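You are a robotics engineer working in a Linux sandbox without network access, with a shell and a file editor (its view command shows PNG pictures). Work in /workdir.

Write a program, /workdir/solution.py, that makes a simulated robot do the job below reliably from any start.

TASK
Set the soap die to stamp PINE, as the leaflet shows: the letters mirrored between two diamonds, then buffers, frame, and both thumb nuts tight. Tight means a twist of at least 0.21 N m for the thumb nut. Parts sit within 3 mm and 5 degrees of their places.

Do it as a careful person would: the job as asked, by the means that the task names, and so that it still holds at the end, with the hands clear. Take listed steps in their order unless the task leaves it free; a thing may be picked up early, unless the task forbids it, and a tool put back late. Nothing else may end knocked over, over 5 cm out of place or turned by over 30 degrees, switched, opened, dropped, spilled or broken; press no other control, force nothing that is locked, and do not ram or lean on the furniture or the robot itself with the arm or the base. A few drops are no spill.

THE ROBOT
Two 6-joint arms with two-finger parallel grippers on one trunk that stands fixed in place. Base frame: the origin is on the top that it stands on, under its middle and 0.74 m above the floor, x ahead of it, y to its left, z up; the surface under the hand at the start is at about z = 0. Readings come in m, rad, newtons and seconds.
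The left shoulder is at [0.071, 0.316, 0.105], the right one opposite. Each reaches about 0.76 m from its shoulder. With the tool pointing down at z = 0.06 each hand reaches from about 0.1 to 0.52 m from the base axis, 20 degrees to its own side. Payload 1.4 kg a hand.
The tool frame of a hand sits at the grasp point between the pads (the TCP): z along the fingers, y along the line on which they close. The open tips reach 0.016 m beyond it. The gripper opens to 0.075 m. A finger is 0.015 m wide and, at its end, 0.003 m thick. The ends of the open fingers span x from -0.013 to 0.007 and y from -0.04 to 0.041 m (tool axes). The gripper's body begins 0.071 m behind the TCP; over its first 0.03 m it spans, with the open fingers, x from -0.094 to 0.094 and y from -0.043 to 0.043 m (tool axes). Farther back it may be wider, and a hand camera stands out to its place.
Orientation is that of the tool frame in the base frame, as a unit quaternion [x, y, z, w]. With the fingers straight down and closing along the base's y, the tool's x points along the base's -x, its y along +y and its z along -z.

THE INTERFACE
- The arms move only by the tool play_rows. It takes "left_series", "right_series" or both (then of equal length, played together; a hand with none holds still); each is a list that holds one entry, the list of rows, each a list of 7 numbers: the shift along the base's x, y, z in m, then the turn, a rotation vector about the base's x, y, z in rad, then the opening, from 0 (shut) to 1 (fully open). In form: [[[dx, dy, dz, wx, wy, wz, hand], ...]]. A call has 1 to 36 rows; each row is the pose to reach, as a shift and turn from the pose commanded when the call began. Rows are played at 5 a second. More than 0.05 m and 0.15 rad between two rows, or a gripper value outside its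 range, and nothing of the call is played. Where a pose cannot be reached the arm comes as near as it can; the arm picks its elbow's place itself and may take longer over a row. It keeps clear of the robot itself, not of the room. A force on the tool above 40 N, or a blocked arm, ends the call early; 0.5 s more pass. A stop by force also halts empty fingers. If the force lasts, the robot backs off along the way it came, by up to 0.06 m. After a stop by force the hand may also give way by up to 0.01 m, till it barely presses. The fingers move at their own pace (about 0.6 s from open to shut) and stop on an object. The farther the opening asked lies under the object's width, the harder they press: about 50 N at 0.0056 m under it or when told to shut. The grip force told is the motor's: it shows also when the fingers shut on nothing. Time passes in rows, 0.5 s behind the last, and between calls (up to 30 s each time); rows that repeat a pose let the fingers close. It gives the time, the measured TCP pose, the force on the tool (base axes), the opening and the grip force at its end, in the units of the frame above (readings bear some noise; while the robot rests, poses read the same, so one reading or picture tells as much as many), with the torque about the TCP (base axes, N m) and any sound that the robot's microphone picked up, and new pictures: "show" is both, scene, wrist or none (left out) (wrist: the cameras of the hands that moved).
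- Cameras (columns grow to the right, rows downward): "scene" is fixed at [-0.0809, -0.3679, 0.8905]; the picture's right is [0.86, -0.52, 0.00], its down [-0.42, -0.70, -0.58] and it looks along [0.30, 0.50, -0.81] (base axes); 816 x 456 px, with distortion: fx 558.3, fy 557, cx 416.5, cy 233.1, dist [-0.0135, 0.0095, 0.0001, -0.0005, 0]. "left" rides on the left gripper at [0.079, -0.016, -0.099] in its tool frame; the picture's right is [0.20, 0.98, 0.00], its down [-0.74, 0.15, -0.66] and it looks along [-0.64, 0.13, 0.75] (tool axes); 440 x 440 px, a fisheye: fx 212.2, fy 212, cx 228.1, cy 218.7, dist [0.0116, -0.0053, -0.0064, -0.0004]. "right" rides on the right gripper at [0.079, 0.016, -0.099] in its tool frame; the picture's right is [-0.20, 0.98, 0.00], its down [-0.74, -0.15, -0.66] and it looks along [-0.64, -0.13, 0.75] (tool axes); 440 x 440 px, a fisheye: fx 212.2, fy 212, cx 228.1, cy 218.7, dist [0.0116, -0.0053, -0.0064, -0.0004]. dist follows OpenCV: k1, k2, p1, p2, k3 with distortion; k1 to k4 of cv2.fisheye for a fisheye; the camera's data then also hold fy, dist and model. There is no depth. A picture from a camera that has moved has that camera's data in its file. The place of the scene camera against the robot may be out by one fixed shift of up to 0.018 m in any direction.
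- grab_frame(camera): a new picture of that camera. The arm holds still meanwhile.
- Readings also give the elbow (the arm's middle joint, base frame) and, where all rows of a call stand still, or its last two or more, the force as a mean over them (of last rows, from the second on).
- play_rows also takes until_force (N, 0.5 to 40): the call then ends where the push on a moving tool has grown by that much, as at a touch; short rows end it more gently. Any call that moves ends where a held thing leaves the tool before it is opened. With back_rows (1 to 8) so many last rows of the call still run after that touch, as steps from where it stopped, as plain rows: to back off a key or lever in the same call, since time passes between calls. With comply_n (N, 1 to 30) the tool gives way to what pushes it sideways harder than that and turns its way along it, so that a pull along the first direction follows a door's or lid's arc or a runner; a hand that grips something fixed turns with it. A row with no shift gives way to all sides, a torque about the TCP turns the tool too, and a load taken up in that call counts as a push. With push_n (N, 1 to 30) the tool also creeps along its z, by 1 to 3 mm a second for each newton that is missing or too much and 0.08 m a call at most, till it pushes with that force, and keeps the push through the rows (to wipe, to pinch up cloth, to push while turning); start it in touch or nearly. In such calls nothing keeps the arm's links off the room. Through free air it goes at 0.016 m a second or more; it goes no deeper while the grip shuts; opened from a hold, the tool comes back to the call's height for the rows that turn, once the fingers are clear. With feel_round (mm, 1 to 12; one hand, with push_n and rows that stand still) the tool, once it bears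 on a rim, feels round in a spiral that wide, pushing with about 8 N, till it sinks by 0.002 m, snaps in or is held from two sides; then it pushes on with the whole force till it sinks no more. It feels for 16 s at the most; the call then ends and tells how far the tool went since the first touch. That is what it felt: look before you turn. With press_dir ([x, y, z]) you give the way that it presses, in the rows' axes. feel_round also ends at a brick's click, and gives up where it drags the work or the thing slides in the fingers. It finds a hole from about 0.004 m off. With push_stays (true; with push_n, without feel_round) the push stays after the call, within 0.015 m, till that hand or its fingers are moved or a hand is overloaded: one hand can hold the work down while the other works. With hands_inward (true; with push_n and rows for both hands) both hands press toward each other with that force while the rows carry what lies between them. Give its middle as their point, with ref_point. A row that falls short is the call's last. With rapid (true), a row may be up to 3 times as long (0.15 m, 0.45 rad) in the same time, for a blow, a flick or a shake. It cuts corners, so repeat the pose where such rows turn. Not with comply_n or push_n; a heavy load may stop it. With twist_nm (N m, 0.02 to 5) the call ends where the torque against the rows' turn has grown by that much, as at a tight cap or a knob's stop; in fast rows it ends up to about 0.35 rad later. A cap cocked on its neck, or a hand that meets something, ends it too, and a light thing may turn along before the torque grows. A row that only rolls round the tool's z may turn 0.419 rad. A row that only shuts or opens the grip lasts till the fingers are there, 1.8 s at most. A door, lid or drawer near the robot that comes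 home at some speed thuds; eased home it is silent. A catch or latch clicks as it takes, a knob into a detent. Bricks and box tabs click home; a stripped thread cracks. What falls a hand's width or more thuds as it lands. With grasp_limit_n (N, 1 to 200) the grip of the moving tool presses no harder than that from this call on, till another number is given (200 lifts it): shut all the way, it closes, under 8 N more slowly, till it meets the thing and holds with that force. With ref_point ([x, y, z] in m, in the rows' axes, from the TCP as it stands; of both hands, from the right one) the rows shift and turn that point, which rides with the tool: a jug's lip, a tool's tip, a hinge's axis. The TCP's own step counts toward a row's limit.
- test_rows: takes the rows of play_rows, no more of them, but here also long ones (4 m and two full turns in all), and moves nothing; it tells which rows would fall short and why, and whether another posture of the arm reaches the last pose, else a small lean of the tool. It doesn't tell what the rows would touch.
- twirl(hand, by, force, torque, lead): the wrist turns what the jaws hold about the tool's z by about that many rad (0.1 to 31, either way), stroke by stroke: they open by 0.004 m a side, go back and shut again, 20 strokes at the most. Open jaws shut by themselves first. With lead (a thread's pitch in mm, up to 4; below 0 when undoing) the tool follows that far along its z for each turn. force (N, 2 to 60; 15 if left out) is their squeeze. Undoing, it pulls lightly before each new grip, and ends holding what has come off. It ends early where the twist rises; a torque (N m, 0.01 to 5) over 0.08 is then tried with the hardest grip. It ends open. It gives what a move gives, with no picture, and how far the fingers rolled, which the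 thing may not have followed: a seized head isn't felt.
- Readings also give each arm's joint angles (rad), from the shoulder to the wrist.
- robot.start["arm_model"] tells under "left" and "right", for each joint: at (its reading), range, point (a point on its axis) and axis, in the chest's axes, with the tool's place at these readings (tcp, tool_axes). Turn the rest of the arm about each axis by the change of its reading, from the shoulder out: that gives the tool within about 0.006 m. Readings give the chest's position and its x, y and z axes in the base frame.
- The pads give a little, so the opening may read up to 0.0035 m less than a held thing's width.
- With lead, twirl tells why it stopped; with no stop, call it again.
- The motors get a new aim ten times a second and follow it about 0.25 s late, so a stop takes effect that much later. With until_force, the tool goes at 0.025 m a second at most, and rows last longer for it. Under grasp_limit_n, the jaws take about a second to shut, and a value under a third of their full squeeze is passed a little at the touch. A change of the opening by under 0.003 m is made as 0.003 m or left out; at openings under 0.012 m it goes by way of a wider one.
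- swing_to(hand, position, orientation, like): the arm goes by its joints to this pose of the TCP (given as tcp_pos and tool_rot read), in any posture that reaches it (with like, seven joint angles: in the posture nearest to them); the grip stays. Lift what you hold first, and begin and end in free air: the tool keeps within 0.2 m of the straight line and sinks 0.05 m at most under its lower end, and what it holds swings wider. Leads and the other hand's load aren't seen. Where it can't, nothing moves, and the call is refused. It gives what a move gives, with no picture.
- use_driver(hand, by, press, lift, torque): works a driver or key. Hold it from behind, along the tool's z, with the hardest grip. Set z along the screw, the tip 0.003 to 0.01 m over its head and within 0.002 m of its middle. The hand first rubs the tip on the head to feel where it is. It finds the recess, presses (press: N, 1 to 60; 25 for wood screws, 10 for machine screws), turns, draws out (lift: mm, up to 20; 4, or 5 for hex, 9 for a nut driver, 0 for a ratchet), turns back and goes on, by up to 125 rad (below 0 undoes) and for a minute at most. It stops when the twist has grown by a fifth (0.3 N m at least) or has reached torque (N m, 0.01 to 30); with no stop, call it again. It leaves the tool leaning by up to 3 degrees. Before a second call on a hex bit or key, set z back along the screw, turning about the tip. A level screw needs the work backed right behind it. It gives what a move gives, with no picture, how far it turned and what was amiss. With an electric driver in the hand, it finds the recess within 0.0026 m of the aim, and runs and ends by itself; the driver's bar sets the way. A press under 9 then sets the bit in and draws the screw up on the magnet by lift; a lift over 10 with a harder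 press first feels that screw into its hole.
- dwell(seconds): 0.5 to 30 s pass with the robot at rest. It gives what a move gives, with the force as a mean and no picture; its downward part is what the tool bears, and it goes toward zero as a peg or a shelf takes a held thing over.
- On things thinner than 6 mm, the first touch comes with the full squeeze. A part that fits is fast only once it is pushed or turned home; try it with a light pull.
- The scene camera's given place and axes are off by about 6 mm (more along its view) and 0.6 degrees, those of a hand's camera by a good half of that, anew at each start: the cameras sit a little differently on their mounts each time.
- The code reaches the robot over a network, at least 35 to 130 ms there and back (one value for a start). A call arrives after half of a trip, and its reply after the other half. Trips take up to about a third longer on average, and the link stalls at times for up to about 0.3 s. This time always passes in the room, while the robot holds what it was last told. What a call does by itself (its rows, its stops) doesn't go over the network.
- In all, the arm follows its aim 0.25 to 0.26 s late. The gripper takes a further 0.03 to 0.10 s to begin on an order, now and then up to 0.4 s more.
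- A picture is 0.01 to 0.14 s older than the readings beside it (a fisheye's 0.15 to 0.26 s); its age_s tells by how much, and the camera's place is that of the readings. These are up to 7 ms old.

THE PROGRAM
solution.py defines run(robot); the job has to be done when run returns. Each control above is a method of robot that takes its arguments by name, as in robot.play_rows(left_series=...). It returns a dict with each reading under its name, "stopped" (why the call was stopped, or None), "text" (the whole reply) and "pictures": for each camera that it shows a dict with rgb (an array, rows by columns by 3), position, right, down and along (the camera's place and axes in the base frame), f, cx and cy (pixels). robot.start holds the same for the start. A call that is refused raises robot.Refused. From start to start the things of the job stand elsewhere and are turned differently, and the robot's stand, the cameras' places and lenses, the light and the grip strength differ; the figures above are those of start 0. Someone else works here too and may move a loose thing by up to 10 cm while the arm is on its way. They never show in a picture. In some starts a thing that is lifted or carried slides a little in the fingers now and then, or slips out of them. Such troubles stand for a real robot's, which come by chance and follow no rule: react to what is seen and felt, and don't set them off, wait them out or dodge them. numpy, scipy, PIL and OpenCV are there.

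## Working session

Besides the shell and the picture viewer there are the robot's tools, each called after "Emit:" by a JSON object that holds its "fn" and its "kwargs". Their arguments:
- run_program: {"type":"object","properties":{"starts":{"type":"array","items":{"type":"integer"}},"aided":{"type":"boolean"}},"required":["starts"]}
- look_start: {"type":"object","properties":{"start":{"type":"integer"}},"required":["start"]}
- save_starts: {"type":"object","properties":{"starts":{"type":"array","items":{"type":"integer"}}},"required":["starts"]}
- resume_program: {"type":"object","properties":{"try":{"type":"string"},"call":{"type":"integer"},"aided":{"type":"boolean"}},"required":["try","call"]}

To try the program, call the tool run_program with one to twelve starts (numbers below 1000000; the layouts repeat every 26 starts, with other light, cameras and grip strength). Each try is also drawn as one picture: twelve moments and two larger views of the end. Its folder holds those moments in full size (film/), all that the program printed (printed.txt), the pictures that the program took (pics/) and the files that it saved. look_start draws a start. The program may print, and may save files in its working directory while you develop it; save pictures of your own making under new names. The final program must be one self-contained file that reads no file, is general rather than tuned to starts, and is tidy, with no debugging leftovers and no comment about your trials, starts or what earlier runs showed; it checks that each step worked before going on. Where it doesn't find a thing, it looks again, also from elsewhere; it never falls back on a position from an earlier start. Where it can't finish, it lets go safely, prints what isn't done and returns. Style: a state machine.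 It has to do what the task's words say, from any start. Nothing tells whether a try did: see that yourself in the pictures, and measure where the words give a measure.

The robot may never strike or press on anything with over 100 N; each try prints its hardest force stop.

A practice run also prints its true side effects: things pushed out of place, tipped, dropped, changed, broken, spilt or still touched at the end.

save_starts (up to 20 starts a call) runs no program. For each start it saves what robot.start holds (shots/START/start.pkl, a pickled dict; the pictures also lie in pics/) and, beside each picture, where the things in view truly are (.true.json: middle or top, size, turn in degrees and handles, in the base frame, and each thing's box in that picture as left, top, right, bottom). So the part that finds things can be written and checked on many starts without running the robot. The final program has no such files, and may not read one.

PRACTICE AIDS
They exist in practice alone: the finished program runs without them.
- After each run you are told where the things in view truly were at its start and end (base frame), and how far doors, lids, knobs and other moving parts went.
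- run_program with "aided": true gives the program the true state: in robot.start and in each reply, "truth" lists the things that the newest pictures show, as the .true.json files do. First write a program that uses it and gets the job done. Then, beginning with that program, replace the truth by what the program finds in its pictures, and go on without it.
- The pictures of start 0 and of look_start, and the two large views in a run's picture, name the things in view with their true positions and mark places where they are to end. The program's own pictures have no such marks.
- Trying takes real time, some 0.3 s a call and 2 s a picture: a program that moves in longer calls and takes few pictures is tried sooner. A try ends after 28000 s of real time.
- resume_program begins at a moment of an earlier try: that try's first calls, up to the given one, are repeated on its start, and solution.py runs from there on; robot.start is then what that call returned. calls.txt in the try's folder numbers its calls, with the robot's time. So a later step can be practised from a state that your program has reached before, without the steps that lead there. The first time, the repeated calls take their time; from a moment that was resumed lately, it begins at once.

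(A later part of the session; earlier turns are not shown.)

Emit:
{"fn": "run_program", "kwargs": {"starts": [0,1,2,4,5,7,8,13,14,18,19,23], "aided": true}}

```text
start 0: the program ran to its end; ended at 1425 s after 925 calls; force stops 0; side effects: none; picture: runs/023_start0/film.png
truly, at the start (base frame, m): letter n type block middle [0.224, 0.458, 0.019], turned -64.0 degrees; diamond type block middle [0.246, 0.406, 0.019], turned -69.0 degrees; letter p type block middle [0.268, 0.355, 0.019], turned 111.0 degrees; letter e type block middle [0.303, 0.431, 0.019], turned -71.0 degrees; letter i type block middle [0.325, 0.379, 0.019], turned -66.0 degrees; diamond type block middle [0.382, 0.404, 0.019], turned -63.0 degrees; die frame middle [0.366, -0.193, 0.017], turned -81.0 degrees; rubber buffer middle [0.256, -0.008, 0.011], turned 4.0 degrees; rubber buffer middle [0.227, -0.092, 0.014], turned -123.0 degrees; thumb nut middle [0.196, -0.139, 0.016], turned -123.0 degrees; thumb nut middle [0.166, -0.186, 0.016], turned -123.0 degrees; letter l type block middle [0.281, 0.482, 0.019], turned -65.0 degrees; frame rest middle [0.366, -0.193, 0.007], turned -81.0 degrees; letter t type block middle [0.338, 0.507, 0.019], turned 114.0 degrees; type tray middle [0.303, 0.431, 0.006], turned -67.0 degrees; letter h type block middle [0.36, 0.455, 0.019], turned -70.0 degrees
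truly, at the end (base frame, m): letter n type block middle [0.32, 0.163, 0.026], turned -90.0 degrees; diamond type block middle [0.32, 0.085, 0.026], turned -90.0 degrees; letter p type block middle [0.32, 0.111, 0.026], turned -90.0 degrees; letter e type block middle [0.32, 0.189, 0.026], turned -90.0 degrees; letter i type block middle [0.32, 0.137, 0.026], turned -90.0 degrees; diamond type block middle [0.32, 0.215, 0.026], turned -90.0 degrees; die frame middle [0.32, 0.151, 0.035], turned -90.0 degrees; thumb nut middle [0.32, 0.25, 0.052], turned -13.0 degrees; thumb nut middle [0.291, -0.239, 0.008], turned -148.0 degrees; letter l type block middle [0.281, 0.482, 0.019], turned -65.0 degrees; type tray middle [0.303, 0.431, 0.006], turned -67.0 degrees; letter h type block middle [0.36, 0.455, 0.019], turned -70.0 degrees; letter t type block middle [0.338, 0.507, 0.019], turned 114.0 degrees; frame rest middle [0.366, -0.193, 0.007], turned -81.0 degrees; peg board middle [0.21, -0.113, 0.008], turned -122.0 degrees; herb soap bar middle [0.65, -0.37, 0.018], turned -82.0 degrees
right thumb nut: the part does not go in
right thumb nut: the pose is out of reach
right thumb nut: the pose is out of reach
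right thumb nut: the pose is out of reach
right thumb nut: the pose is out of reach
right thumb nut: the pose is out of reach
right thumb nut: the part does not go in
right thumb nut: the fingers do not get round the part
right thumb nut: the fingers do not get round the part
right thumb nut: the pose is out of reach
Not done: right thumb nut, tightening the left thumb nut, tightening the right thumb nut.

start 1: the program ran to its end; ended at 92 s after 51 calls; force stops 0; side effects: none; picture: runs/023_start1/film.png
truly, at the start (base frame, m): letter n type block middle [0.196, 0.075, 0.019], turned -99.0 degrees; diamond type block middle [0.185, 0.02, 0.019], turned -104.0 degrees; letter p type block middle [0.173, -0.035, 0.019], turned 76.0 degrees; letter e type block middle [0.246, 0.007, 0.019], turned -106.0 degrees; letter i type block middle [0.234, -0.048, 0.019], turned -101.0 degrees; diamond type block middle [0.295, -0.061, 0.019], turned -98.0 degrees; die frame middle [0.237, -0.646, 0.017], turned -100.0 degrees; rubber buffer middle [0.002, -0.502, 0.014], turned -65.0 degrees; rubber buffer middle [0.026, -0.553, 0.014], turned -65.0 degrees; thumb nut middle [0.05, -0.603, 0.016], turned -65.0 degrees; thumb nut middle [0.074, -0.654, 0.016], turned -65.0 degrees; soap die leaflet middle [0.474, -0.398, 0.133], turned -101.0 degrees; tall cup middle [0.57, 0.25, 0.048], turned -90.0 degrees; letter h type block middle [0.306, -0.006, 0.019], turned -105.0 degrees; letter t type block middle [0.318, 0.049, 0.019], turned 79.0 degrees; type tray middle [0.246, 0.007, 0.006], turned -102.0 degrees
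truly, at the end (base frame, m): letter n type block middle [0.196, 0.075, 0.019], turned -99.0 degrees; diamond type block middle [0.185, 0.02, 0.019], turned -104.0 degrees; letter p type block middle [0.173, -0.035, 0.019], turned 76.0 degrees; letter e type block middle [0.246, 0.007, 0.019], turned -106.0 degrees; letter i type block middle [0.234, -0.048, 0.019], turned -101.0 degrees; diamond type block middle [0.295, -0.061, 0.019], turned -98.0 degrees; die frame middle [0.237, -0.646, 0.017], turned -100.0 degrees; rubber buffer middle [0.002, -0.502, 0.014], turned -65.0 degrees; rubber buffer middle [0.026, -0.553, 0.014], turned -65.0 degrees; thumb nut middle [0.05, -0.603, 0.016], turned -65.0 degrees; thumb nut middle [0.074, -0.654, 0.016], turned -65.0 degrees; frame rest middle [0.237, -0.646, 0.007], turned -100.0 degrees; peg board middle [0.038, -0.578, 0.008], turned -65.0 degrees; soap die leaflet middle [0.474, -0.398, 0.133], turned -101.0 degrees; letter l type block middle [0.257, 0.062, 0.019], turned -100.0 degrees; tall cup middle [0.57, 0.25, 0.048], turned -90.0 degrees
CRASH

start 2: the program ran to its end; ended at 1338 s after 746 calls; force stops 0; side effects: none; picture: runs/023_start2/film.png
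truly, at the start (base frame, m): letter n type block middle [0.17, 0.067, 0.019], turned -64.0 degrees; diamond type block middle [0.192, 0.015, 0.019], turned -69.0 degrees; letter p type block middle [0.213, -0.037, 0.019], turned 111.0 degrees; letter e type block middle [0.249, 0.039, 0.019], turned -71.0 degrees; letter i type block middle [0.27, -0.013, 0.019], turned -66.0 degrees; diamond type block middle [0.328, 0.011, 0.019], turned -63.0 degrees; die frame middle [0.465, -0.567, 0.017], turned -66.0 degrees; rubber buffer middle [0.192, -0.339, 0.006], turned 7.0 degrees; rubber buffer middle [0.175, -0.569, 0.014], turned -75.0 degrees; thumb nut middle [0.189, -0.623, 0.016], turned -75.0 degrees; thumb nut middle [0.204, -0.677, 0.016], turned -75.0 degrees; letter t type block middle [0.284, 0.114, 0.019], turned 114.0 degrees; soap die leaflet middle [0.622, -0.202, 0.133], turned -96.0 degrees; letter h type block middle [0.306, 0.063, 0.019], turned -70.0 degrees; tall cup middle [0.67, 0.3, 0.048], turned -90.0 degrees; letter l type block middle [0.227, 0.09, 0.019], turned -65.0 degrees
truly, at the end (base frame, m): letter n type block middle [0.32, -0.237, 0.026], turned -90.0 degrees; diamond type block middle [0.32, -0.315, 0.026], turned -90.0 degrees; letter p type block middle [0.32, -0.289, 0.026], turned -90.0 degrees; letter e type block middle [0.32, -0.211, 0.026], turned -90.0 degrees; letter i type block middle [0.32, -0.263, 0.026], turned -90.0 degrees; diamond type block middle [0.32, -0.185, 0.026], turned -90.0 degrees; die frame middle [0.319, -0.25, 0.035], turned -90.0 degrees; thumb nut middle [0.32, -0.15, 0.046], turned 56.0 degrees; thumb nut middle [0.32, -0.35, 0.046], turned -63.0 degrees; peg board middle [0.182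, -0.595, 0.008], turned -75.0 degrees; frame rest middle [0.464, -0.568, 0.007], turned -66.0 degrees; letter t type block middle [0.284, 0.114, 0.019], turned 114.0 degrees; letter l type block middle [0.227, 0.09, 0.019], turned -65.0 degrees; letter h type block middle [0.306, 0.063, 0.019], turned -70.0 degrees; type tray middle [0.249, 0.039, 0.006], turned -67.0 degrees; soap die leaflet middle [0.622, -0.202, 0.133], turned -96.0 degrees
The die is set, and both thumb nuts are tight.

start 4: the program ran to its end; ended at 1374 s after 780 calls; force stops 0; side effects: none; picture: runs/023_start4/film.png
truly, at the start (base frame, m): letter n type block middle [0.19, 0.527, 0.019], turned -95.0 degrees; diamond type block middle [0.182, 0.472, 0.019], turned -100.0 degrees; letter p type block middle [0.175, 0.416, 0.019], turned 80.0 degrees; letter e type block middle [0.244, 0.463, 0.019], turned -102.0 degrees; letter i type block middle [0.236, 0.408, 0.019], turned -97.0 degrees; diamond type block middle [0.298, 0.4, 0.019], turned -94.0 degrees; die frame middle [0.415, -0.173, 0.017], turned -125.0 degrees; rubber buffer middle [0.123, -0.017, 0.014], turned -111.0 degrees; rubber buffer middle [0.147, -0.076, 0.014], turned -86.0 degrees; thumb nut middle [0.151, -0.131, 0.016], turned -86.0 degrees; thumb nut middle [0.153, -0.221, 0.012], turned 15.0 degrees; letter l type block middle [0.251, 0.519, 0.019], turned -96.0 degrees; type tray middle [0.244, 0.463, 0.006], turned -98.0 degrees; frame rest middle [0.415, -0.173, 0.007], turned -125.0 degrees; letter t type block middle [0.313, 0.511, 0.019], turned 83.0 degrees; letter h type block middle [0.305, 0.455, 0.019], turned -101.0 degrees
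truly, at the end (base frame, m): letter n type block middle [0.32, 0.163, 0.026], turned -90.0 degrees; diamond type block middle [0.32, 0.085, 0.026], turned -90.0 degrees; letter p type block middle [0.32, 0.111, 0.026], turned -90.0 degrees; letter e type block middle [0.32, 0.189, 0.026], turned -90.0 degrees; letter i type block middle [0.32, 0.137, 0.026], turned -90.0 degrees; diamond type block middle [0.32, 0.215, 0.026], turned -90.0 degrees; die frame middle [0.319, 0.15, 0.035], turned -90.0 degrees; thumb nut middle [0.32, 0.25, 0.046], turned -49.0 degrees; thumb nut middle [0.32, 0.05, 0.046], turned -2.0 degrees; letter h type block middle [0.305, 0.455, 0.019], turned -101.0 degrees; type tray middle [0.244, 0.463, 0.006], turned -98.0 degrees; letter l type block middle [0.251, 0.519, 0.019], turned -96.0 degrees; letter t type block middle [0.313, 0.511, 0.019], turned 83.0 degrees; frame rest middle [0.415, -0.173, 0.007], turned -125.0 degrees; peg board middle [0.148, -0.103, 0.008], turned -86.0 degrees; soap die leaflet middle [0.532, 0.202, 0.133], turned -106.0 degrees
The die is set, and both thumb nuts are tight.

start 5: the program ran to its end; ended at 3308 s after 2208 calls; force stops 0; side effects: none; picture: runs/023_start5/film.png
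truly, at the start (base frame, m): letter n type block middle [0.196, 0.653, 0.019], turned -122.0 degrees; diamond type block middle [0.164, 0.607, 0.019], turned -127.0 degrees; letter p type block middle [0.132, 0.561, 0.019], turned 53.0 degrees; letter e type block middle [0.215, 0.571, 0.019], turned -129.0 degrees; letter i type block middle [0.183, 0.525, 0.019], turned -124.0 degrees; diamond type block middle [0.234, 0.49, 0.019], turned -121.0 degrees; die frame middle [0.447, -0.058, 0.017], turned -86.0 degrees; rubber buffer middle [0.228, 0.002, 0.014], turned -74.0 degrees; rubber buffer middle [0.243, -0.052, 0.014], turned -74.0 degrees; thumb nut middle [0.259, -0.106, 0.016], turned -74.0 degrees; thumb nut middle [0.266, -0.182, 0.016], turned 110.0 degrees; frame rest middle [0.447, -0.058, 0.007], turned -86.0 degrees; herb soap bar middle [0.65, -0.27, 0.018], turned -82.0 degrees; soap die leaflet middle [0.621, 0.112, 0.133], turned -93.0 degrees; peg board middle [0.251, -0.079, 0.008], turned -74.0 degrees; letter h type block middle [0.266, 0.536, 0.019], turned -128.0 degrees
truly, at the end (base frame, m): letter n type block middle [0.32, 0.263, 0.026], turned -89.0 degrees; diamond type block middle [0.32, 0.185, 0.026], turned -90.0 degrees; letter p type block middle [0.32, 0.211, 0.026], turned -90.0 degrees; letter e type block middle [0.32, 0.289, 0.026], turned -90.0 degrees; letter i type block middle [0.32, 0.237, 0.026], turned -90.0 degrees; diamond type block middle [0.32, 0.315, 0.026], turned -90.0 degrees; die frame middle [0.32, 0.251, 0.035], turned -90.0 degrees; thumb nut middle [0.32, 0.35, 0.046], turned 49.0 degrees; thumb nut middle [0.32, 0.15, 0.046], turned -38.0 degrees; letter h type block middle [0.266, 0.536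, 0.019], turned -128.0 degrees; letter t type block middle [0.298, 0.582, 0.019], turned 56.0 degrees; type tray middle [0.215, 0.571, 0.006], turned -125.0 degrees; peg board middle [0.251, -0.078, 0.008], turned -74.0 degrees; frame rest middle [0.446, -0.058, 0.007], turned -87.0 degrees
frame: the part is not where it was
frame: the part is not where it was
frame: the part is not where it was
frame: the fingers do not get round the part
frame: the fingers do not get round the part
frame: the fingers do not get round the part
right thumb nut: the fingers do not get round the part
right thumb nut: the pose is out of reach
right thumb nut: the pose is out of reach
The die is set, and both thumb nuts are tight.

start 7: the program ran to its end; ended at 533 s after 242 calls; force stops 0; side effects: none; picture: runs/023_start7/film.png
truly, at the start (base frame, m): letter n type block middle [0.2, 0.06, 0.019], turned -57.0 degrees; diamond type block middle [0.228, 0.011, 0.019], turned -62.0 degrees; letter p type block middle [0.255, -0.038, 0.019], turned 118.0 degrees; letter e type block middle [0.281, 0.042, 0.019], turned -64.0 degrees; letter i type block middle [0.309, -0.007, 0.019], turned -59.0 degrees; diamond type block middle [0.363, 0.024, 0.019], turned -56.0 degrees; die frame middle [0.457, -0.587, 0.017], turned -105.0 degrees; rubber buffer middle [0.225, -0.505, 0.014], turned -130.0 degrees; rubber buffer middle [0.22, -0.555, 0.014], turned -112.0 degrees; thumb nut middle [0.18, -0.603, 0.016], turned 16.0 degrees; thumb nut middle [0.178, -0.659, 0.016], turned -112.0 degrees; letter t type block middle [0.307, 0.121, 0.019], turned 121.0 degrees; letter h type block middle [0.335, 0.072, 0.019], turned -63.0 degrees; soap die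 leaflet middle [0.62, -0.167, 0.133], turned -102.0 degrees; letter l type block middle [0.254, 0.09, 0.019], turned -58.0 degrees; tall cup middle [0.67, 0.3, 0.048], turned -90.0 degrees
truly, at the end (base frame, m): letter n type block middle [0.32, -0.237, 0.026], turned -90.0 degrees; diamond type block middle [0.32, -0.185, 0.026], turned -90.0 degrees; letter p type block middle [0.32, -0.289, 0.026], turned -91.0 degrees; letter e type block middle [0.32, -0.211, 0.026], turned -90.0 degrees; letter i type block middle [0.32, -0.263, 0.026], turned -90.0 degrees; diamond type block middle [0.363, 0.024, 0.019], turned -56.0 degrees; die frame middle [0.457, -0.587, 0.017], turned -105.0 degrees; rubber buffer middle [0.225, -0.505, 0.014], turned -130.0 degrees; rubber buffer middle [0.22, -0.555, 0.014], turned -112.0 degrees; thumb nut middle [0.18, -0.603, 0.016], turned 16.0 degrees; thumb nut middle [0.178, -0.659, 0.016], turned -112.0 degrees; peg board middle [0.21, -0.581, 0.008], turned -112.0 degrees; frame rest middle [0.457, -0.587, 0.007], turned -105.0 degrees; letter t type block middle [0.307, 0.121, 0.019], turned 121.0 degrees; letter l type block middle [0.254, 0.09, 0.019], turned -58.0 degrees; letter h type block middle [0.335, 0.072, 0.019], turned -63.0 degrees
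diamond in pocket 1: there is no way to take the part
diamond in pocket 6: there is no way to take the part
diamond in pocket 6: there is no way to take the part
diamond in pocket 6: there is no way to take the part
diamond in pocket 6: there is no way to take the part
diamond in pocket 6: there is no way to take the part
diamond in pocket 6: there is no way to take the part
diamond in pocket 6: there is no way to take the part
diamond in pocket 6: there is no way to take the part
diamond in pocket 6: there is no way to take the part
diamond in pocket 6: there is no way to take the part
Not done: diamond in pocket 6, left buffer, right buffer, frame, left thumb nut, right thumb nut, tightening the left thumb nut, tightening the right thumb nut.

start 8: the program ran to its end; ended at 1445 s after 849 calls; force stops 0; side effects: none; picture: runs/023_start8/film.png
truly, at the start (base frame, m): letter n type block middle [0.18, 0.033, 0.019], turned -78.0 degrees; diamond type block middle [0.189, -0.022, 0.019], turned -83.0 degrees; letter p type block middle [0.197, -0.078, 0.019], turned 97.0 degrees; letter e type block middle [0.25, -0.013, 0.019], turned -85.0 degrees; letter i type block middle [0.259, -0.068, 0.019], turned -80.0 degrees; diamond type block middle [0.32, -0.059, 0.019], turned -77.0 degrees; die frame middle [0.393, -0.58, 0.017], turned -54.0 degrees; rubber buffer middle [0.066, -0.491, 0.011], turned 80.0 degrees; rubber buffer middle [0.115, -0.566, 0.014], turned -68.0 degrees; thumb nut middle [0.136, -0.618, 0.016], turned -68.0 degrees; thumb nut middle [0.156, -0.69, 0.016], turned 28.0 degrees; soap die leaflet middle [0.522, -0.183, 0.133], turned -94.0 degrees; tall cup middle [0.62, 0.25, 0.048], turned -90.0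 degrees; letter t type block middle [0.303, 0.052, 0.019], turned 100.0 degrees; frame rest middle [0.393, -0.58, 0.007], turned -54.0 degrees; letter l type block middle [0.242, 0.043, 0.019], turned -79.0 degrees
truly, at the end (base frame, m): letter n type block middle [0.27, -0.287, 0.026], turned -90.0 degrees; diamond type block middle [0.27, -0.235, 0.026], turned -90.0 degrees; letter p type block middle [0.27, -0.339, 0.026], turned -91.0 degrees; letter e type block middle [0.27, -0.261, 0.026], turned -90.0 degrees; letter i type block middle [0.27, -0.313, 0.026], turned -90.0 degrees; diamond type block middle [0.27, -0.365, 0.026], turned -90.0 degrees; die frame middle [0.27, -0.3, 0.035], turned -90.0 degrees; rubber buffer middle [0.27, -0.2, 0.026], turned 174.0 degrees; thumb nut middle [0.27, -0.2, 0.046], turned 76.0 degrees; thumb nut middle [0.27, -0.4, 0.046], turned 48.0 degrees; frame rest middle [0.392, -0.58, 0.007], turned -54.0 degrees; peg board middle [0.123, -0.592, 0.008], turned -68.0 degrees; soap die leaflet middle [0.522, -0.183, 0.133], turned -94.0 degrees; letter t type block middle [0.303, 0.052, 0.019], turned 100.0 degrees; letter l type block middle [0.242, 0.043, 0.019], turned -79.0 degrees; tall cup middle [0.62, 0.25, 0.048], turned -90.0 degrees
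diamond in pocket 1: the fingers do not get round the part
right thumb nut: the part does not go in
The die is set, and both thumb nuts are tight.

start 13: the program ran to its end; ended at 1460 s after 870 calls; force stops 0; side effects: none; picture: runs/023_start13/film.png
truly, at the start (base frame, m): letter n type block middle [0.157, 0.58, 0.019], turned -86.0 degrees; diamond type block middle [0.159, 0.524, 0.019], turned -91.0 degrees; letter p type block middle [0.16, 0.468, 0.019], turned 89.0 degrees; letter e type block middle [0.221, 0.525, 0.019], turned -93.0 degrees; letter i type block middle [0.222, 0.469, 0.019], turned -88.0 degrees; diamond type block middle [0.284, 0.471, 0.019], turned -85.0 degrees; die frame middle [0.501, 0.013, 0.017], turned -58.0 degrees; rubber buffer middle [0.231, 0.103, 0.014], turned -89.0 degrees; rubber buffer middle [0.232, 0.047, 0.014], turned -89.0 degrees; thumb nut middle [0.232, -0.009, 0.016], turned -89.0 degrees; thumb nut middle [0.215, -0.069, 0.016], turned -17.0 degrees; soap die leaflet middle [0.585, 0.372, 0.133], turned -96.0 degrees; letter h type block middle [0.283, 0.527, 0.019], turned -92.0 degrees; herb soap bar middle [0.65, -0.27, 0.018], turned -82.0 degrees; type tray middle [0.221, 0.525, 0.006], turned -89.0 degrees; frame rest middle [0.501, 0.013, 0.007], turned -58.0 degrees
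truly, at the end (base frame, m): letter n type block middle [0.32, 0.263, 0.026], turned -90.0 degrees; diamond type block middle [0.32, 0.185, 0.026], turned -90.0 degrees; letter p type block middle [0.32, 0.211, 0.026], turned -90.0 degrees; letter e type block middle [0.32, 0.289, 0.026], turned -90.0 degrees; letter i type block middle [0.32, 0.237, 0.026], turned -90.0 degrees; diamond type block middle [0.32, 0.315, 0.026], turned -90.0 degrees; die frame middle [0.32, 0.249, 0.035], turned -90.0 degrees; thumb nut middle [0.32, 0.35, 0.046], turned 51.0 degrees; thumb nut middle [0.32, 0.15, 0.046], turned -19.0 degrees; letter h type block middle [0.283, 0.527, 0.019], turned -92.0 degrees; type tray middle [0.221, 0.525, 0.006], turned -89.0 degrees; letter t type block middle [0.281, 0.583, 0.019], turned 92.0 degrees; letter l type block middle [0.219, 0.581, 0.019], turned -87.0 degrees; soap die leaflet middle [0.585, 0.372, 0.133], turned -96.0 degrees; peg board middle [0.228, 0.016, 0.008], turned -91.0 degrees; herb soap bar middle [0.65, -0.27, 0.018], turned -82.0 degrees
P in pocket 5: the part does not go in
P in pocket 5: the spot on the table is not free
frame: the part is not where it was
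frame: the part is not where it was
frame: the part is not where it was
frame: the part is not where it was
frame: the part is not where it was
frame: the part is not where it was
frame: the part is not where it was
frame: the part is not where it was
frame: the fingers do not get round the part
The die is set, and both thumb nuts are tight.

start 14: the program ran to its end; ended at 1427 s after 839 calls; force stops 0; side effects: none; picture: runs/023_start14/film.png
truly, at the start (base frame, m): letter n type block middle [0.119, 0.074, 0.019], turned -25.0 degrees; diamond type block middle [0.168, 0.047, 0.019], turned -30.0 degrees; letter p type block middle [0.218, 0.021, 0.019], turned 150.0 degrees; letter e type block middle [0.198, 0.102, 0.019], turned -32.0 degrees; letter i type block middle [0.247, 0.076, 0.019], turned -27.0 degrees; diamond type block middle [0.276, 0.13, 0.019], turned -24.0 degrees; die frame middle [0.636, -0.33, 0.017], turned -51.0 degrees; rubber buffer middle [0.37, -0.349, 0.014], turned 46.0 degrees; rubber buffer middle [0.421, -0.354, 0.014], turned -58.0 degrees; thumb nut middle [0.491, -0.382, 0.016], turned -12.0 degrees; thumb nut middle [0.546, -0.393, 0.016], turned -12.0 degrees; peg board middle [0.463, -0.376, 0.008], turned -12.0 degrees; letter h type block middle [0.227, 0.157, 0.019], turned -31.0 degrees; letter t type block middle [0.177, 0.183, 0.019], turned 153.0 degrees; frame rest middle [0.636, -0.33, 0.007], turned -51.0 degrees; tall cup middle [0.226, 0.509, 0.048], turned -45.0 degrees
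truly, at the end (base frame, m): letter n type block middle [0.358, -0.118, 0.026], turned -45.0 degrees; diamond type block middle [0.322, -0.081, 0.026], turned -45.0 degrees; letter p type block middle [0.395, -0.155, 0.026], turned -45.0 degrees; letter e type block middle [0.34, -0.1, 0.026], turned -45.0 degrees; letter i type block middle [0.377, -0.136, 0.026], turned -45.0 degrees; diamond type block middle [0.414, -0.173, 0.026], turned -45.0 degrees; die frame middle [0.368, -0.128, 0.035], turned -45.0 degrees; thumb nut middle [0.297, -0.057, 0.046], turned 50.0 degrees; thumb nut middle [0.438, -0.198, 0.046], turned 0.0 degrees; tall cup middle [0.226, 0.509, 0.048], turned -45.0 degrees; letter t type block middle [0.177, 0.183, 0.019], turned 153.0 degrees; peg board middle [0.461, -0.376, 0.008], turned -12.0 degrees; letter h type block middle [0.227, 0.157, 0.019], turned -31.0 degrees; letter l type block middle [0.148, 0.128, 0.019], turned -26.0 degrees; type tray middle [0.198, 0.102, 0.006], turned -28.0 degrees; frame rest middle [0.643, -0.331, 0.007], turned -53.0 degrees
left buffer: stopped in row 16 (right hand): the held thing left the tool; the commanded pose is now the measured one
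frame: stopped in row 7 (right hand): the held thing left the tool; the commanded pose is now the measured one
frame: the fingers do not get round the part
frame: the fingers do not get round the part
frame: the part is not where it was
The die is set, and both thumb nuts are tight.

start 18: the program ran to its end; ended at 1473 s after 784 calls; force stops 0; side effects: none; picture: runs/023_start18/film.png
truly, at the start (base frame, m): letter n type block middle [0.321, 0.22, 0.019], turned -85.0 degrees; diamond type block middle [0.323, 0.164, 0.019], turned -90.0 degrees; letter p type block middle [0.324, 0.108, 0.019], turned 90.0 degrees; letter e type block middle [0.385, 0.166, 0.019], turned -92.0 degrees; letter i type block middle [0.386, 0.11, 0.019], turned -87.0 degrees; diamond type block middle [0.448, 0.111, 0.019], turned -84.0 degrees; die frame middle [0.307, -0.511, 0.017], turned -81.0 degrees; rubber buffer middle [0.162, -0.376, 0.014], turned -10.0 degrees; rubber buffer middle [0.167, -0.457, 0.014], turned -75.0 degrees; thumb nut middle [0.181, -0.511, 0.016], turned -75.0 degrees; thumb nut middle [0.208, -0.595, 0.012], turned 90.0 degrees; letter l type block middle [0.383, 0.221, 0.019], turned -86.0 degrees; letter t type block middle [0.445, 0.223, 0.019], turned 93.0 degrees; letter h type block middle [0.446, 0.167, 0.019], turned -91.0 degrees; type tray middle [0.385, 0.166, 0.006], turned -88.0 degrees; frame rest middle [0.307, -0.511, 0.007], turned -81.0 degrees
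truly, at the end (base frame, m): letter n type block middle [0.32, -0.137, 0.026], turned -90.0 degrees; diamond type block middle [0.32, -0.085, 0.026], turned -90.0 degrees; letter p type block middle [0.32, -0.189, 0.026], turned -89.0 degrees; letter e type block middle [0.32, -0.111, 0.026], turned -90.0 degrees; letter i type block middle [0.32, -0.163, 0.026], turned -90.0 degrees; diamond type block middle [0.32, -0.215, 0.026], turned -90.0 degrees; die frame middle [0.32, -0.15, 0.035], turned -90.0 degrees; thumb nut middle [0.32, -0.05, 0.046], turned 41.0 degrees; thumb nut middle [0.32, -0.25, 0.046], turned -111.0 degrees; frame rest middle [0.307, -0.511, 0.007], turned -81.0 degrees; peg board middle [0.175, -0.483, 0.008], turned -75.0 degrees; letter l type block middle [0.383, 0.221, 0.019], turned -86.0 degrees; letter t type block middle [0.445, 0.223, 0.019], turned 93.0 degrees; type tray middle [0.385, 0.166, 0.006], turned -88.0 degrees; letter h type block middle [0.446, 0.167, 0.019], turned -91.0 degrees; soap die leaflet middle [0.644, -0.191, 0.133], turned -84.0 degrees
I in pocket 4: the part is not where it was
diamond in pocket 1: there is no way to take the part
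diamond in pocket 1: stopped in row 7 (left hand): the held thing left the tool; the commanded pose is now the measured one
The die is set, and both thumb nuts are tight.

start 19: the program ran to its end; ended at 434 s after 245 calls; force stops 0; side effects: die p is still touched; picture: runs/023_start19/film.png
truly, at the start (base frame, m): letter n type block middle [0.253, 0.598, 0.019], turned -58.0 degrees; diamond type block middle [0.28, 0.55, 0.019], turned -63.0 degrees; letter p type block middle [0.308, 0.501, 0.019], turned 117.0 degrees; letter e type block middle [0.334, 0.58, 0.019], turned -65.0 degrees; letter i type block middle [0.362, 0.531, 0.019], turned -60.0 degrees; diamond type block middle [0.416, 0.561, 0.019], turned -57.0 degrees; die frame middle [0.377, -0.039, 0.017], turned -96.0 degrees; rubber buffer middle [0.246, -0.001, 0.014], turned -112.0 degrees; rubber buffer middle [0.225, -0.053, 0.014], turned -112.0 degrees; thumb nut middle [0.204, -0.105, 0.016], turned -112.0 degrees; thumb nut middle [0.153, -0.184, 0.01], turned -14.0 degrees; letter l type block middle [0.307, 0.629, 0.019], turned -59.0 degrees; type tray middle [0.334, 0.58, 0.006], turned -61.0 degrees; letter t type block middle [0.361, 0.659, 0.019], turned 120.0 degrees; letter h type block middle [0.388, 0.61, 0.019], turned -64.0 degrees; herb soap bar middle [0.65, -0.27, 0.018], turned -82.0 degrees
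truly, at the end (base frame, m): letter n type block middle [0.253, 0.598, 0.019], turned -58.0 degrees; diamond type block middle [0.28, 0.55, 0.019], turned -63.0 degrees; letter p type block middle [0.111, -0.127, 0.014], turned -92.0 degrees; letter e type block middle [0.334, 0.58, 0.019], turned -65.0 degrees; die frame middle [0.377, -0.039, 0.017], turned -96.0 degrees; rubber buffer middle [0.246, -0.001, 0.014], turned -112.0 degrees; rubber buffer middle [0.225, -0.053, 0.014], turned -112.0 degrees; thumb nut middle [0.204, -0.105, 0.016], turned -112.0 degrees; thumb nut middle [0.153, -0.184, 0.01], turned -14.0 degrees; peg board middle [0.214, -0.079, 0.008], turned -112.0 degrees; frame rest middle [0.377, -0.039, 0.007], turned -96.0 degrees
P in pocket 5: the part does not go in
P in pocket 5: the spot on the table is not free
P in pocket 5: the spot on the table is not free
P in pocket 5: the spot on the table is not free
P in pocket 5: the spot on the table is not free
P in pocket 5: the spot on the table is not free
P in pocket 5: the spot on the table is not free
P in pocket 5: the spot on the table is not free
P in pocket 5: the spot on the table is not free
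P in pocket 5: the spot on the table is not free
P in pocket 5: the spot on the table is not free
P in pocket 5: the spot on the table is not free
P in pocket 5: the spot on the table is not free
Not done: P in pocket 5, I in pocket 4, N in pocket 3, E in pocket 2, diamond in pocket 1, diamond in pocket 6, left buffer, right buffer, frame, left thumb nut, right thumb nut, tightening the left thumb nut, tightening the right thumb nut.

start 23: the program ran to its end; ended at 431 s after 246 calls; force stops 0; side effects: die p is still touched; picture: runs/023_start23/film.png
truly, at the start (base frame, m): letter n type block middle [0.239, 0.091, 0.019], turned -80.0 degrees; diamond type block middle [0.246, 0.036, 0.019], turned -85.0 degrees; letter p type block middle [0.253, -0.02, 0.019], turned 95.0 degrees; letter e type block middle [0.308, 0.044, 0.019], turned -87.0 degrees; letter i type block middle [0.315, -0.012, 0.019], turned -82.0 degrees; diamond type block middle [0.376, -0.004, 0.019], turned -79.0 degrees; die frame middle [0.327, -0.559, 0.017], turned -106.0 degrees; rubber buffer middle [0.156, -0.329, 0.01], turned 7.0 degrees; rubber buffer middle [0.185, -0.419, 0.014], turned -76.0 degrees; thumb nut middle [0.199, -0.473, 0.016], turned -76.0 degrees; thumb nut middle [0.212, -0.528, 0.016], turned -76.0 degrees; peg board middle [0.192, -0.446, 0.008], turned -76.0 degrees; frame rest middle [0.327, -0.559, 0.007], turned -106.0 degrees; letter t type block middle [0.362, 0.107, 0.019], turned 98.0 degrees; letter l type block middle [0.301, 0.099, 0.019], turned -81.0 degrees; letter h type block middle [0.369, 0.051, 0.019], turned -86.0 degrees
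truly, at the end (base frame, m): letter n type block middle [0.239, 0.091, 0.019], turned -80.0 degrees; diamond type block middle [0.246, 0.036, 0.019], turned -85.0 degrees; letter p type block middle [0.196, -0.199, 0.014], turned 44.0 degrees; letter e type block middle [0.308, 0.044, 0.019], turned -87.0 degrees; letter i type block middle [0.315, -0.012, 0.019], turned -82.0 degrees; diamond type block middle [0.376, -0.004, 0.019], turned -79.0 degrees; die frame middle [0.327, -0.559, 0.017], turned -106.0 degrees; rubber buffer middle [0.156, -0.329, 0.01], turned 7.0 degrees; rubber buffer middle [0.185, -0.419, 0.014], turned -76.0 degrees; thumb nut middle [0.199, -0.473, 0.016], turned -76.0 degrees; peg board middle [0.192, -0.446, 0.008], turned -76.0 degrees; type tray middle [0.308, 0.044, 0.006], turned -83.0 degrees; letter h type block middle [0.369, 0.051, 0.019], turned -86.0 degrees; letter l type block middle [0.301, 0.099, 0.019], turned -81.0 degrees; letter t type block middle [0.362, 0.107, 0.019], turned 98.0 degrees; frame rest middle [0.327, -0.559, 0.007], turned -106.0 degrees
P in pocket 5: the part does not go in
P in pocket 5: the spot on the table is not free
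P in pocket 5: the spot on the table is not free
P in pocket 5: the spot on the table is not free
P in pocket 5: the spot on the table is not free
P in pocket 5: the spot on the table is not free
P in pocket 5: the spot on the table is not free
P in pocket 5: the spot on the table is not free
P in pocket 5: the spot on the table is not free
P in pocket 5: the spot on the table is not free
P in pocket 5: the spot on the table is not free
P in pocket 5: the spot on the table is not free
P in pocket 5: the spot on the table is not free
Not done: P in pocket 5, I in pocket 4, N in pocket 3, E in pocket 2, diamond in pocket 1, diamond in pocket 6, left buffer, right buffer, frame, left thumb nut, right thumb nut, tightening the left thumb nut, tightening the right thumb nut.
```

```bash
cd /workdir; tail -15 runs/023_start1/log.txt; echo; head -70 runs/023_start19/log.txt | cut -c1-220
```

```text
 <genexpr>
    moments = sum(np.cross(centre - p, -9.81 * mass * Z).T * (np.arange(6) <= last)
                  ~~~~~~~~^^^^^^^^^^^^^^^^^^^^^^^^^^^^^^
    a = moveaxis(a, axisa, -1)
    source = normalize_axis_tuple(source, a.ndim, 'source')
    axis = tuple(normalize_axis_index(ax, ndim, argname) for ax in axis)
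                ^^^^^^^^^^^^^^^^^^^^^^^^^^^^^^^^^^^^^^^^^^^^^^^^^^^^^^^^
RecursionError: maximum recursion depth exceeded

real 111 s, cpu 18 s pics 22

63 106s P in pock tie_arms 
68 121s P in pock take_stock die[316,262,10] fra[384,-27,17] P[295,513,19] I[348,545,19] dia[265,561,19] dia[401,578,19] E[318,593,19] N[236,609,19] H[371,626,19] L[289,641,19] T[342,674,19] buf[251,7,14] thu[298,677,17]
70 121s P in pock plan left final cost 1.1 lean -0 x 0 [295,513,19]->[317,223,26] j6 71 -62
76 134s P in pock reach 0.3 0.1 0.4 0.1 -0.1 0.1 0.82/106 moved -0.8 -0.6 -0.1 0.0 0.0 0.1
79 139s P in pock grasp held 1.6 0.0 0.3 0.0 0.2 0.0 0.70/106 open 0.0295 F 59.5
     held 80 1.8 0.3 0.2 0.5 0.5 -0.1 0.68/90 | slid 2.9 0.1 -1.5 0.3 0.3 -0.0 0.69/90 px 0.6  tz 1 tilt 0
     held 83 1.7 0.4 0.0 0.0 -0.3 -0.0 0.69/90 | slid 2.8 0.2 -1.9 0.0 -1.3 -0.1 0.74/90 px 0.8  tz 0 tilt 1
     held 85 1.6 0.3 0.2 0.3 -0.2 0.1 0.66/90 | slid 3.8 0.2 -2.4 -0.2 1.1 -0.0 0.75/91 px 1.1  tz 0 tilt 1
     held 87 1.5 0.3 0.2 0.2 -0.7 0.2 0.70/90 | slid 3.6 0.1 -2.0 -0.1 1.5 -0.0 0.79/91 px 1.1  tz 0 tilt 1
     held 89 1.9 0.4 0.1 0.1 0.5 0.1 0.66/91 | slid 3.7 0.2 -2.3 -0.2 1.3 0.0 0.75/91 px 1.1  tz 0 tilt 1
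89 154s P in pock aim miss -3.3 0.3 11.5 1.0 0.7 0.1
   dab 3.0 -0.1 -0.0 0.2 1.0 0.0 rim 8 Fz 0.4
     held 95 6.5 -0.8 -7.1 0.0 -0.4 0.1 0.54/91 | slid 5.7 -0.5 -4.7 0.2 2.6 0.0 0.71/73 px 1.1  tz -7 tilt 2
95 164s P in pock feel_height -7.5 drift -2.1 -0.2 -0.0 0.0 0.0 0.0
   dab 0.4 2.4 7.0 0.5 0.1 0.2 rim 8 Fz 5.6
   dab 0.2 2.3 7.0 0.8 0.2 0.0 rim 8 Fz 4.0
     held 106 7.0 -0.9 -7.1 0.1 1.0 0.1 0.55/92 | slid 5.4 -0.5 -4.3 0.3 2.3 0.0 0.71/73 px 1.1  tz -7 tilt 1
   dab 0.3 3.6 6.6 1.4 0.2 0.3 rim 8 Fz 3.8
   dab -0.3 2.3 6.6 1.5 0.1 0.0 rim 8 Fz 3.5
     held 117 7.1 -0.8 -7.1 0.1 1.3 0.1 0.60/92 | slid 5.9 -0.5 -4.9 0.2 2.6 0.1 0.74/73 px 1.1  tz -7 tilt 1
   dab -0.3 2.7 6.6 1.9 0.3 0.0 rim 8 Fz 3.3
   dab -0.4 2.1 6.4 2.1 0.4 0.0 rim 8 Fz 3.3
     held 128 7.2 -0.8 -7.1 0.1 1.2 0.1 0.58/92 | slid 4.9 -0.4 -3.9 0.3 1.6 0.1 0.72/72 px 1.0  tz -7 tilt 1
   dab -0.1 3.0 6.5 2.7 0.4 0.1 rim 8 Fz 4.2
   dab -0.2 2.9 6.6 3.1 0.3 0.1 rim 8 Fz 4.6
     held 139 7.2 -0.8 -7.1 0.0 1.4 0.1 0.56/92 | slid 4.9 -0.4 -4.0 0.3 1.4 0.1 0.70/72 px 1.0  tz -7 tilt 2
   dab -0.1 2.6 6.4 3.3 0.3 0.1 rim 8 Fz 3.4
   dab -0.0 2.5 6.5 3.4 0.2 0.1 rim 8 Fz 3.0
     held 150 7.1 -0.8 -7.1 0.1 1.0 0.0 0.55/92 | slid 5.1 -0.5 -4.1 0.3 1.7 0.1 0.70/72 px 1.0  tz -7 tilt 2
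   dab -0.1 2.0 6.6 3.7 0.3 0.0 rim 8 Fz 1.2
   dab -0.1 2.0 6.8 4.0 0.2 0.0 rim 8 Fz 4.0
     held 161 7.1 -0.8 -7.1 0.1 1.1 0.1 0.57/92 | slid 5.1 -0.5 -4.2 0.3 1.4 0.0 0.69/72 px 1.0  tz -7 tilt 3
  !! P in pocket 5: the part does not go in
161 281s P in pock insert FAILED 0.70/106 off 0.2 0.1 0.2 0.0 0.0 -0.3
163 284s P in pock recover 
     held 164 -0.4 -0.1 0.1 0.0 -0.8 -0.0 0.46/92 | slid -3.3 0.6 3.7 0.1 -2.4 0.0 0.73/90 px 1.1  tz -7 tilt 3
     held 166 -0.4 0.1 -0.0 -0.1 -0.4 0.1 0.56/92 | slid -3.7 0.6 4.5 0.2 -1.4 0.0 0.72/90 px 1.1  tz -7 tilt 8
  !! P in pocket 5: the spot on the table is not free
168 293s P in pock lay_down FAILED 0.70/106 off 0.2 0.1 0.2 0.0 0.0 -0.3
170 296s P in pock recover 
     held 171 -0.0 -0.0 0.0 0.1 0.1 -0.0 0.51/92 | slid -3.5 0.5 4.9 0.3 -0.9 -0.1 0.76/90 px 1.2  tz -7 tilt 7
     held 173 -0.5 -0.2 0.0 0.1 -1.0 -0.1 0.54/90 | slid -3.1 0.5 4.1 0.1 -1.4 -0.1 0.79/90 px 1.1  tz -7 tilt 1
  !! P in pocket 5: the spot on the table is not free
175 304s P in pock lay_down FAILED 0.70/106 off 0.2 0.1 0.2 0.0 0.0 -0.3
177 307s P in pock recover 
     held 178 0.2 0.0 -0.0 -0.0 0.4 0.0 0.47/90 | slid -2.8 0.8 4.3 -0.0 -0.6 0.0 0.80/90 px 1.1  tz -7 tilt 0
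     held 180 -0.1 0.1 -0.1 0.1 -0.3 -0.0 0.48/90 | slid -3.1 0.9 4.8 0.1 -0.5 0.1 0.78/90 px 1.2  tz -6 tilt 0
  !! P in pocket 5: the spot on the table is not free
182 318s P in pock lay_down FAILED 0.70/106 off 0.2 0.1 0.2 0.0 0.0 -0.3
184 320s P in pock recover 
     held 185 -0.0 -0.0 -0.0 0.0 -0.1 -0.0 0.49/90 | slid -2.9 0.8 4.6 0.1 -0.2 0.1 0.76/90 px 1.1  tz -7 tilt 1
     held 187 0.0 0.1 -0.0 -0.0 0.2 0.0 0.53/90 | slid -2.9 0.7 4.6 0.0 -0.0 0.1 0.82/90 px 1.1  tz -7 tilt 0
  !! P in pocket 5: the spot on the table is not free
189 331s P in pock lay_down FAILED 0.70/106 off 0.2 0.1 0.2 0.0 0.0 -0.3
191 334s P in pock recover 
     held 192 0.2 0.0 0.0 -0.1 0.7 0.1 0.49/90 | slid -2.9 0.7 4.5 0.0 -0.3 0.1 0.83/90 px 1.1  tz -7 tilt 0
     held 194 0.6 0.1 0.1 -0.0 1.4 -0.0 0.45/92 | slid -2.7 0.6 4.2 0.2 -0.7 0.0 0.78/90 px 1.1  tz -6 tilt 1
  !! P in pocket 5: the spot on the table is not free
196 346s P in pock lay_down FAILED 0.70/106 off 0.2 0.1 0.2 0.0 0.0 -0.3
198 349s P in pock recover 
     held 199 -0.1 -0.0 -0.0 -0.0 0.1 0.0 0.46/92 | slid -3.4 0.5 4.1 0.2 -1.9 0.1 0.78/90 px 1.1  tz -6 tilt 1
     held 201 -0.1 -0.0 0.0 -0.1 0.1 0.0 0.47/92 | slid -3.4 0.5 4.1 0.2 -1.8 0.1 0.78/90 px 1.1  tz -7 tilt 1
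  !! P in pocket 5: the spot on the table is not free
203 356s P in pock lay_down FAILED 0.70/106 off 0.2 0.1 0.2 0.0 0.0 -0.3
205 359s P in pock recover 
     held 206 -0.1 0.0 -0.0 0.0 -0.1 0.0 0.47/91 | slid -3.3 0.6 4.0 0.2 -1.8 0.0 0.78/90 px 1.1  tz -6 tilt 1
     held 208 -0.4 -0.1 -0.1 0.0 -1.0 0.0 0.45/90 | slid -3.3 0.6 4.0 0.2 -1.9 -0.0 0.75/90 px 1.1  tz -6 tilt 1
  !! P in pocket 5: the spot on the table is not free
210 367s P in pock lay_down FAILED 0.70/106 off 0.2 0.1 0.2 0.0 0.0 -0.3
212 370s P in pock recover 
```

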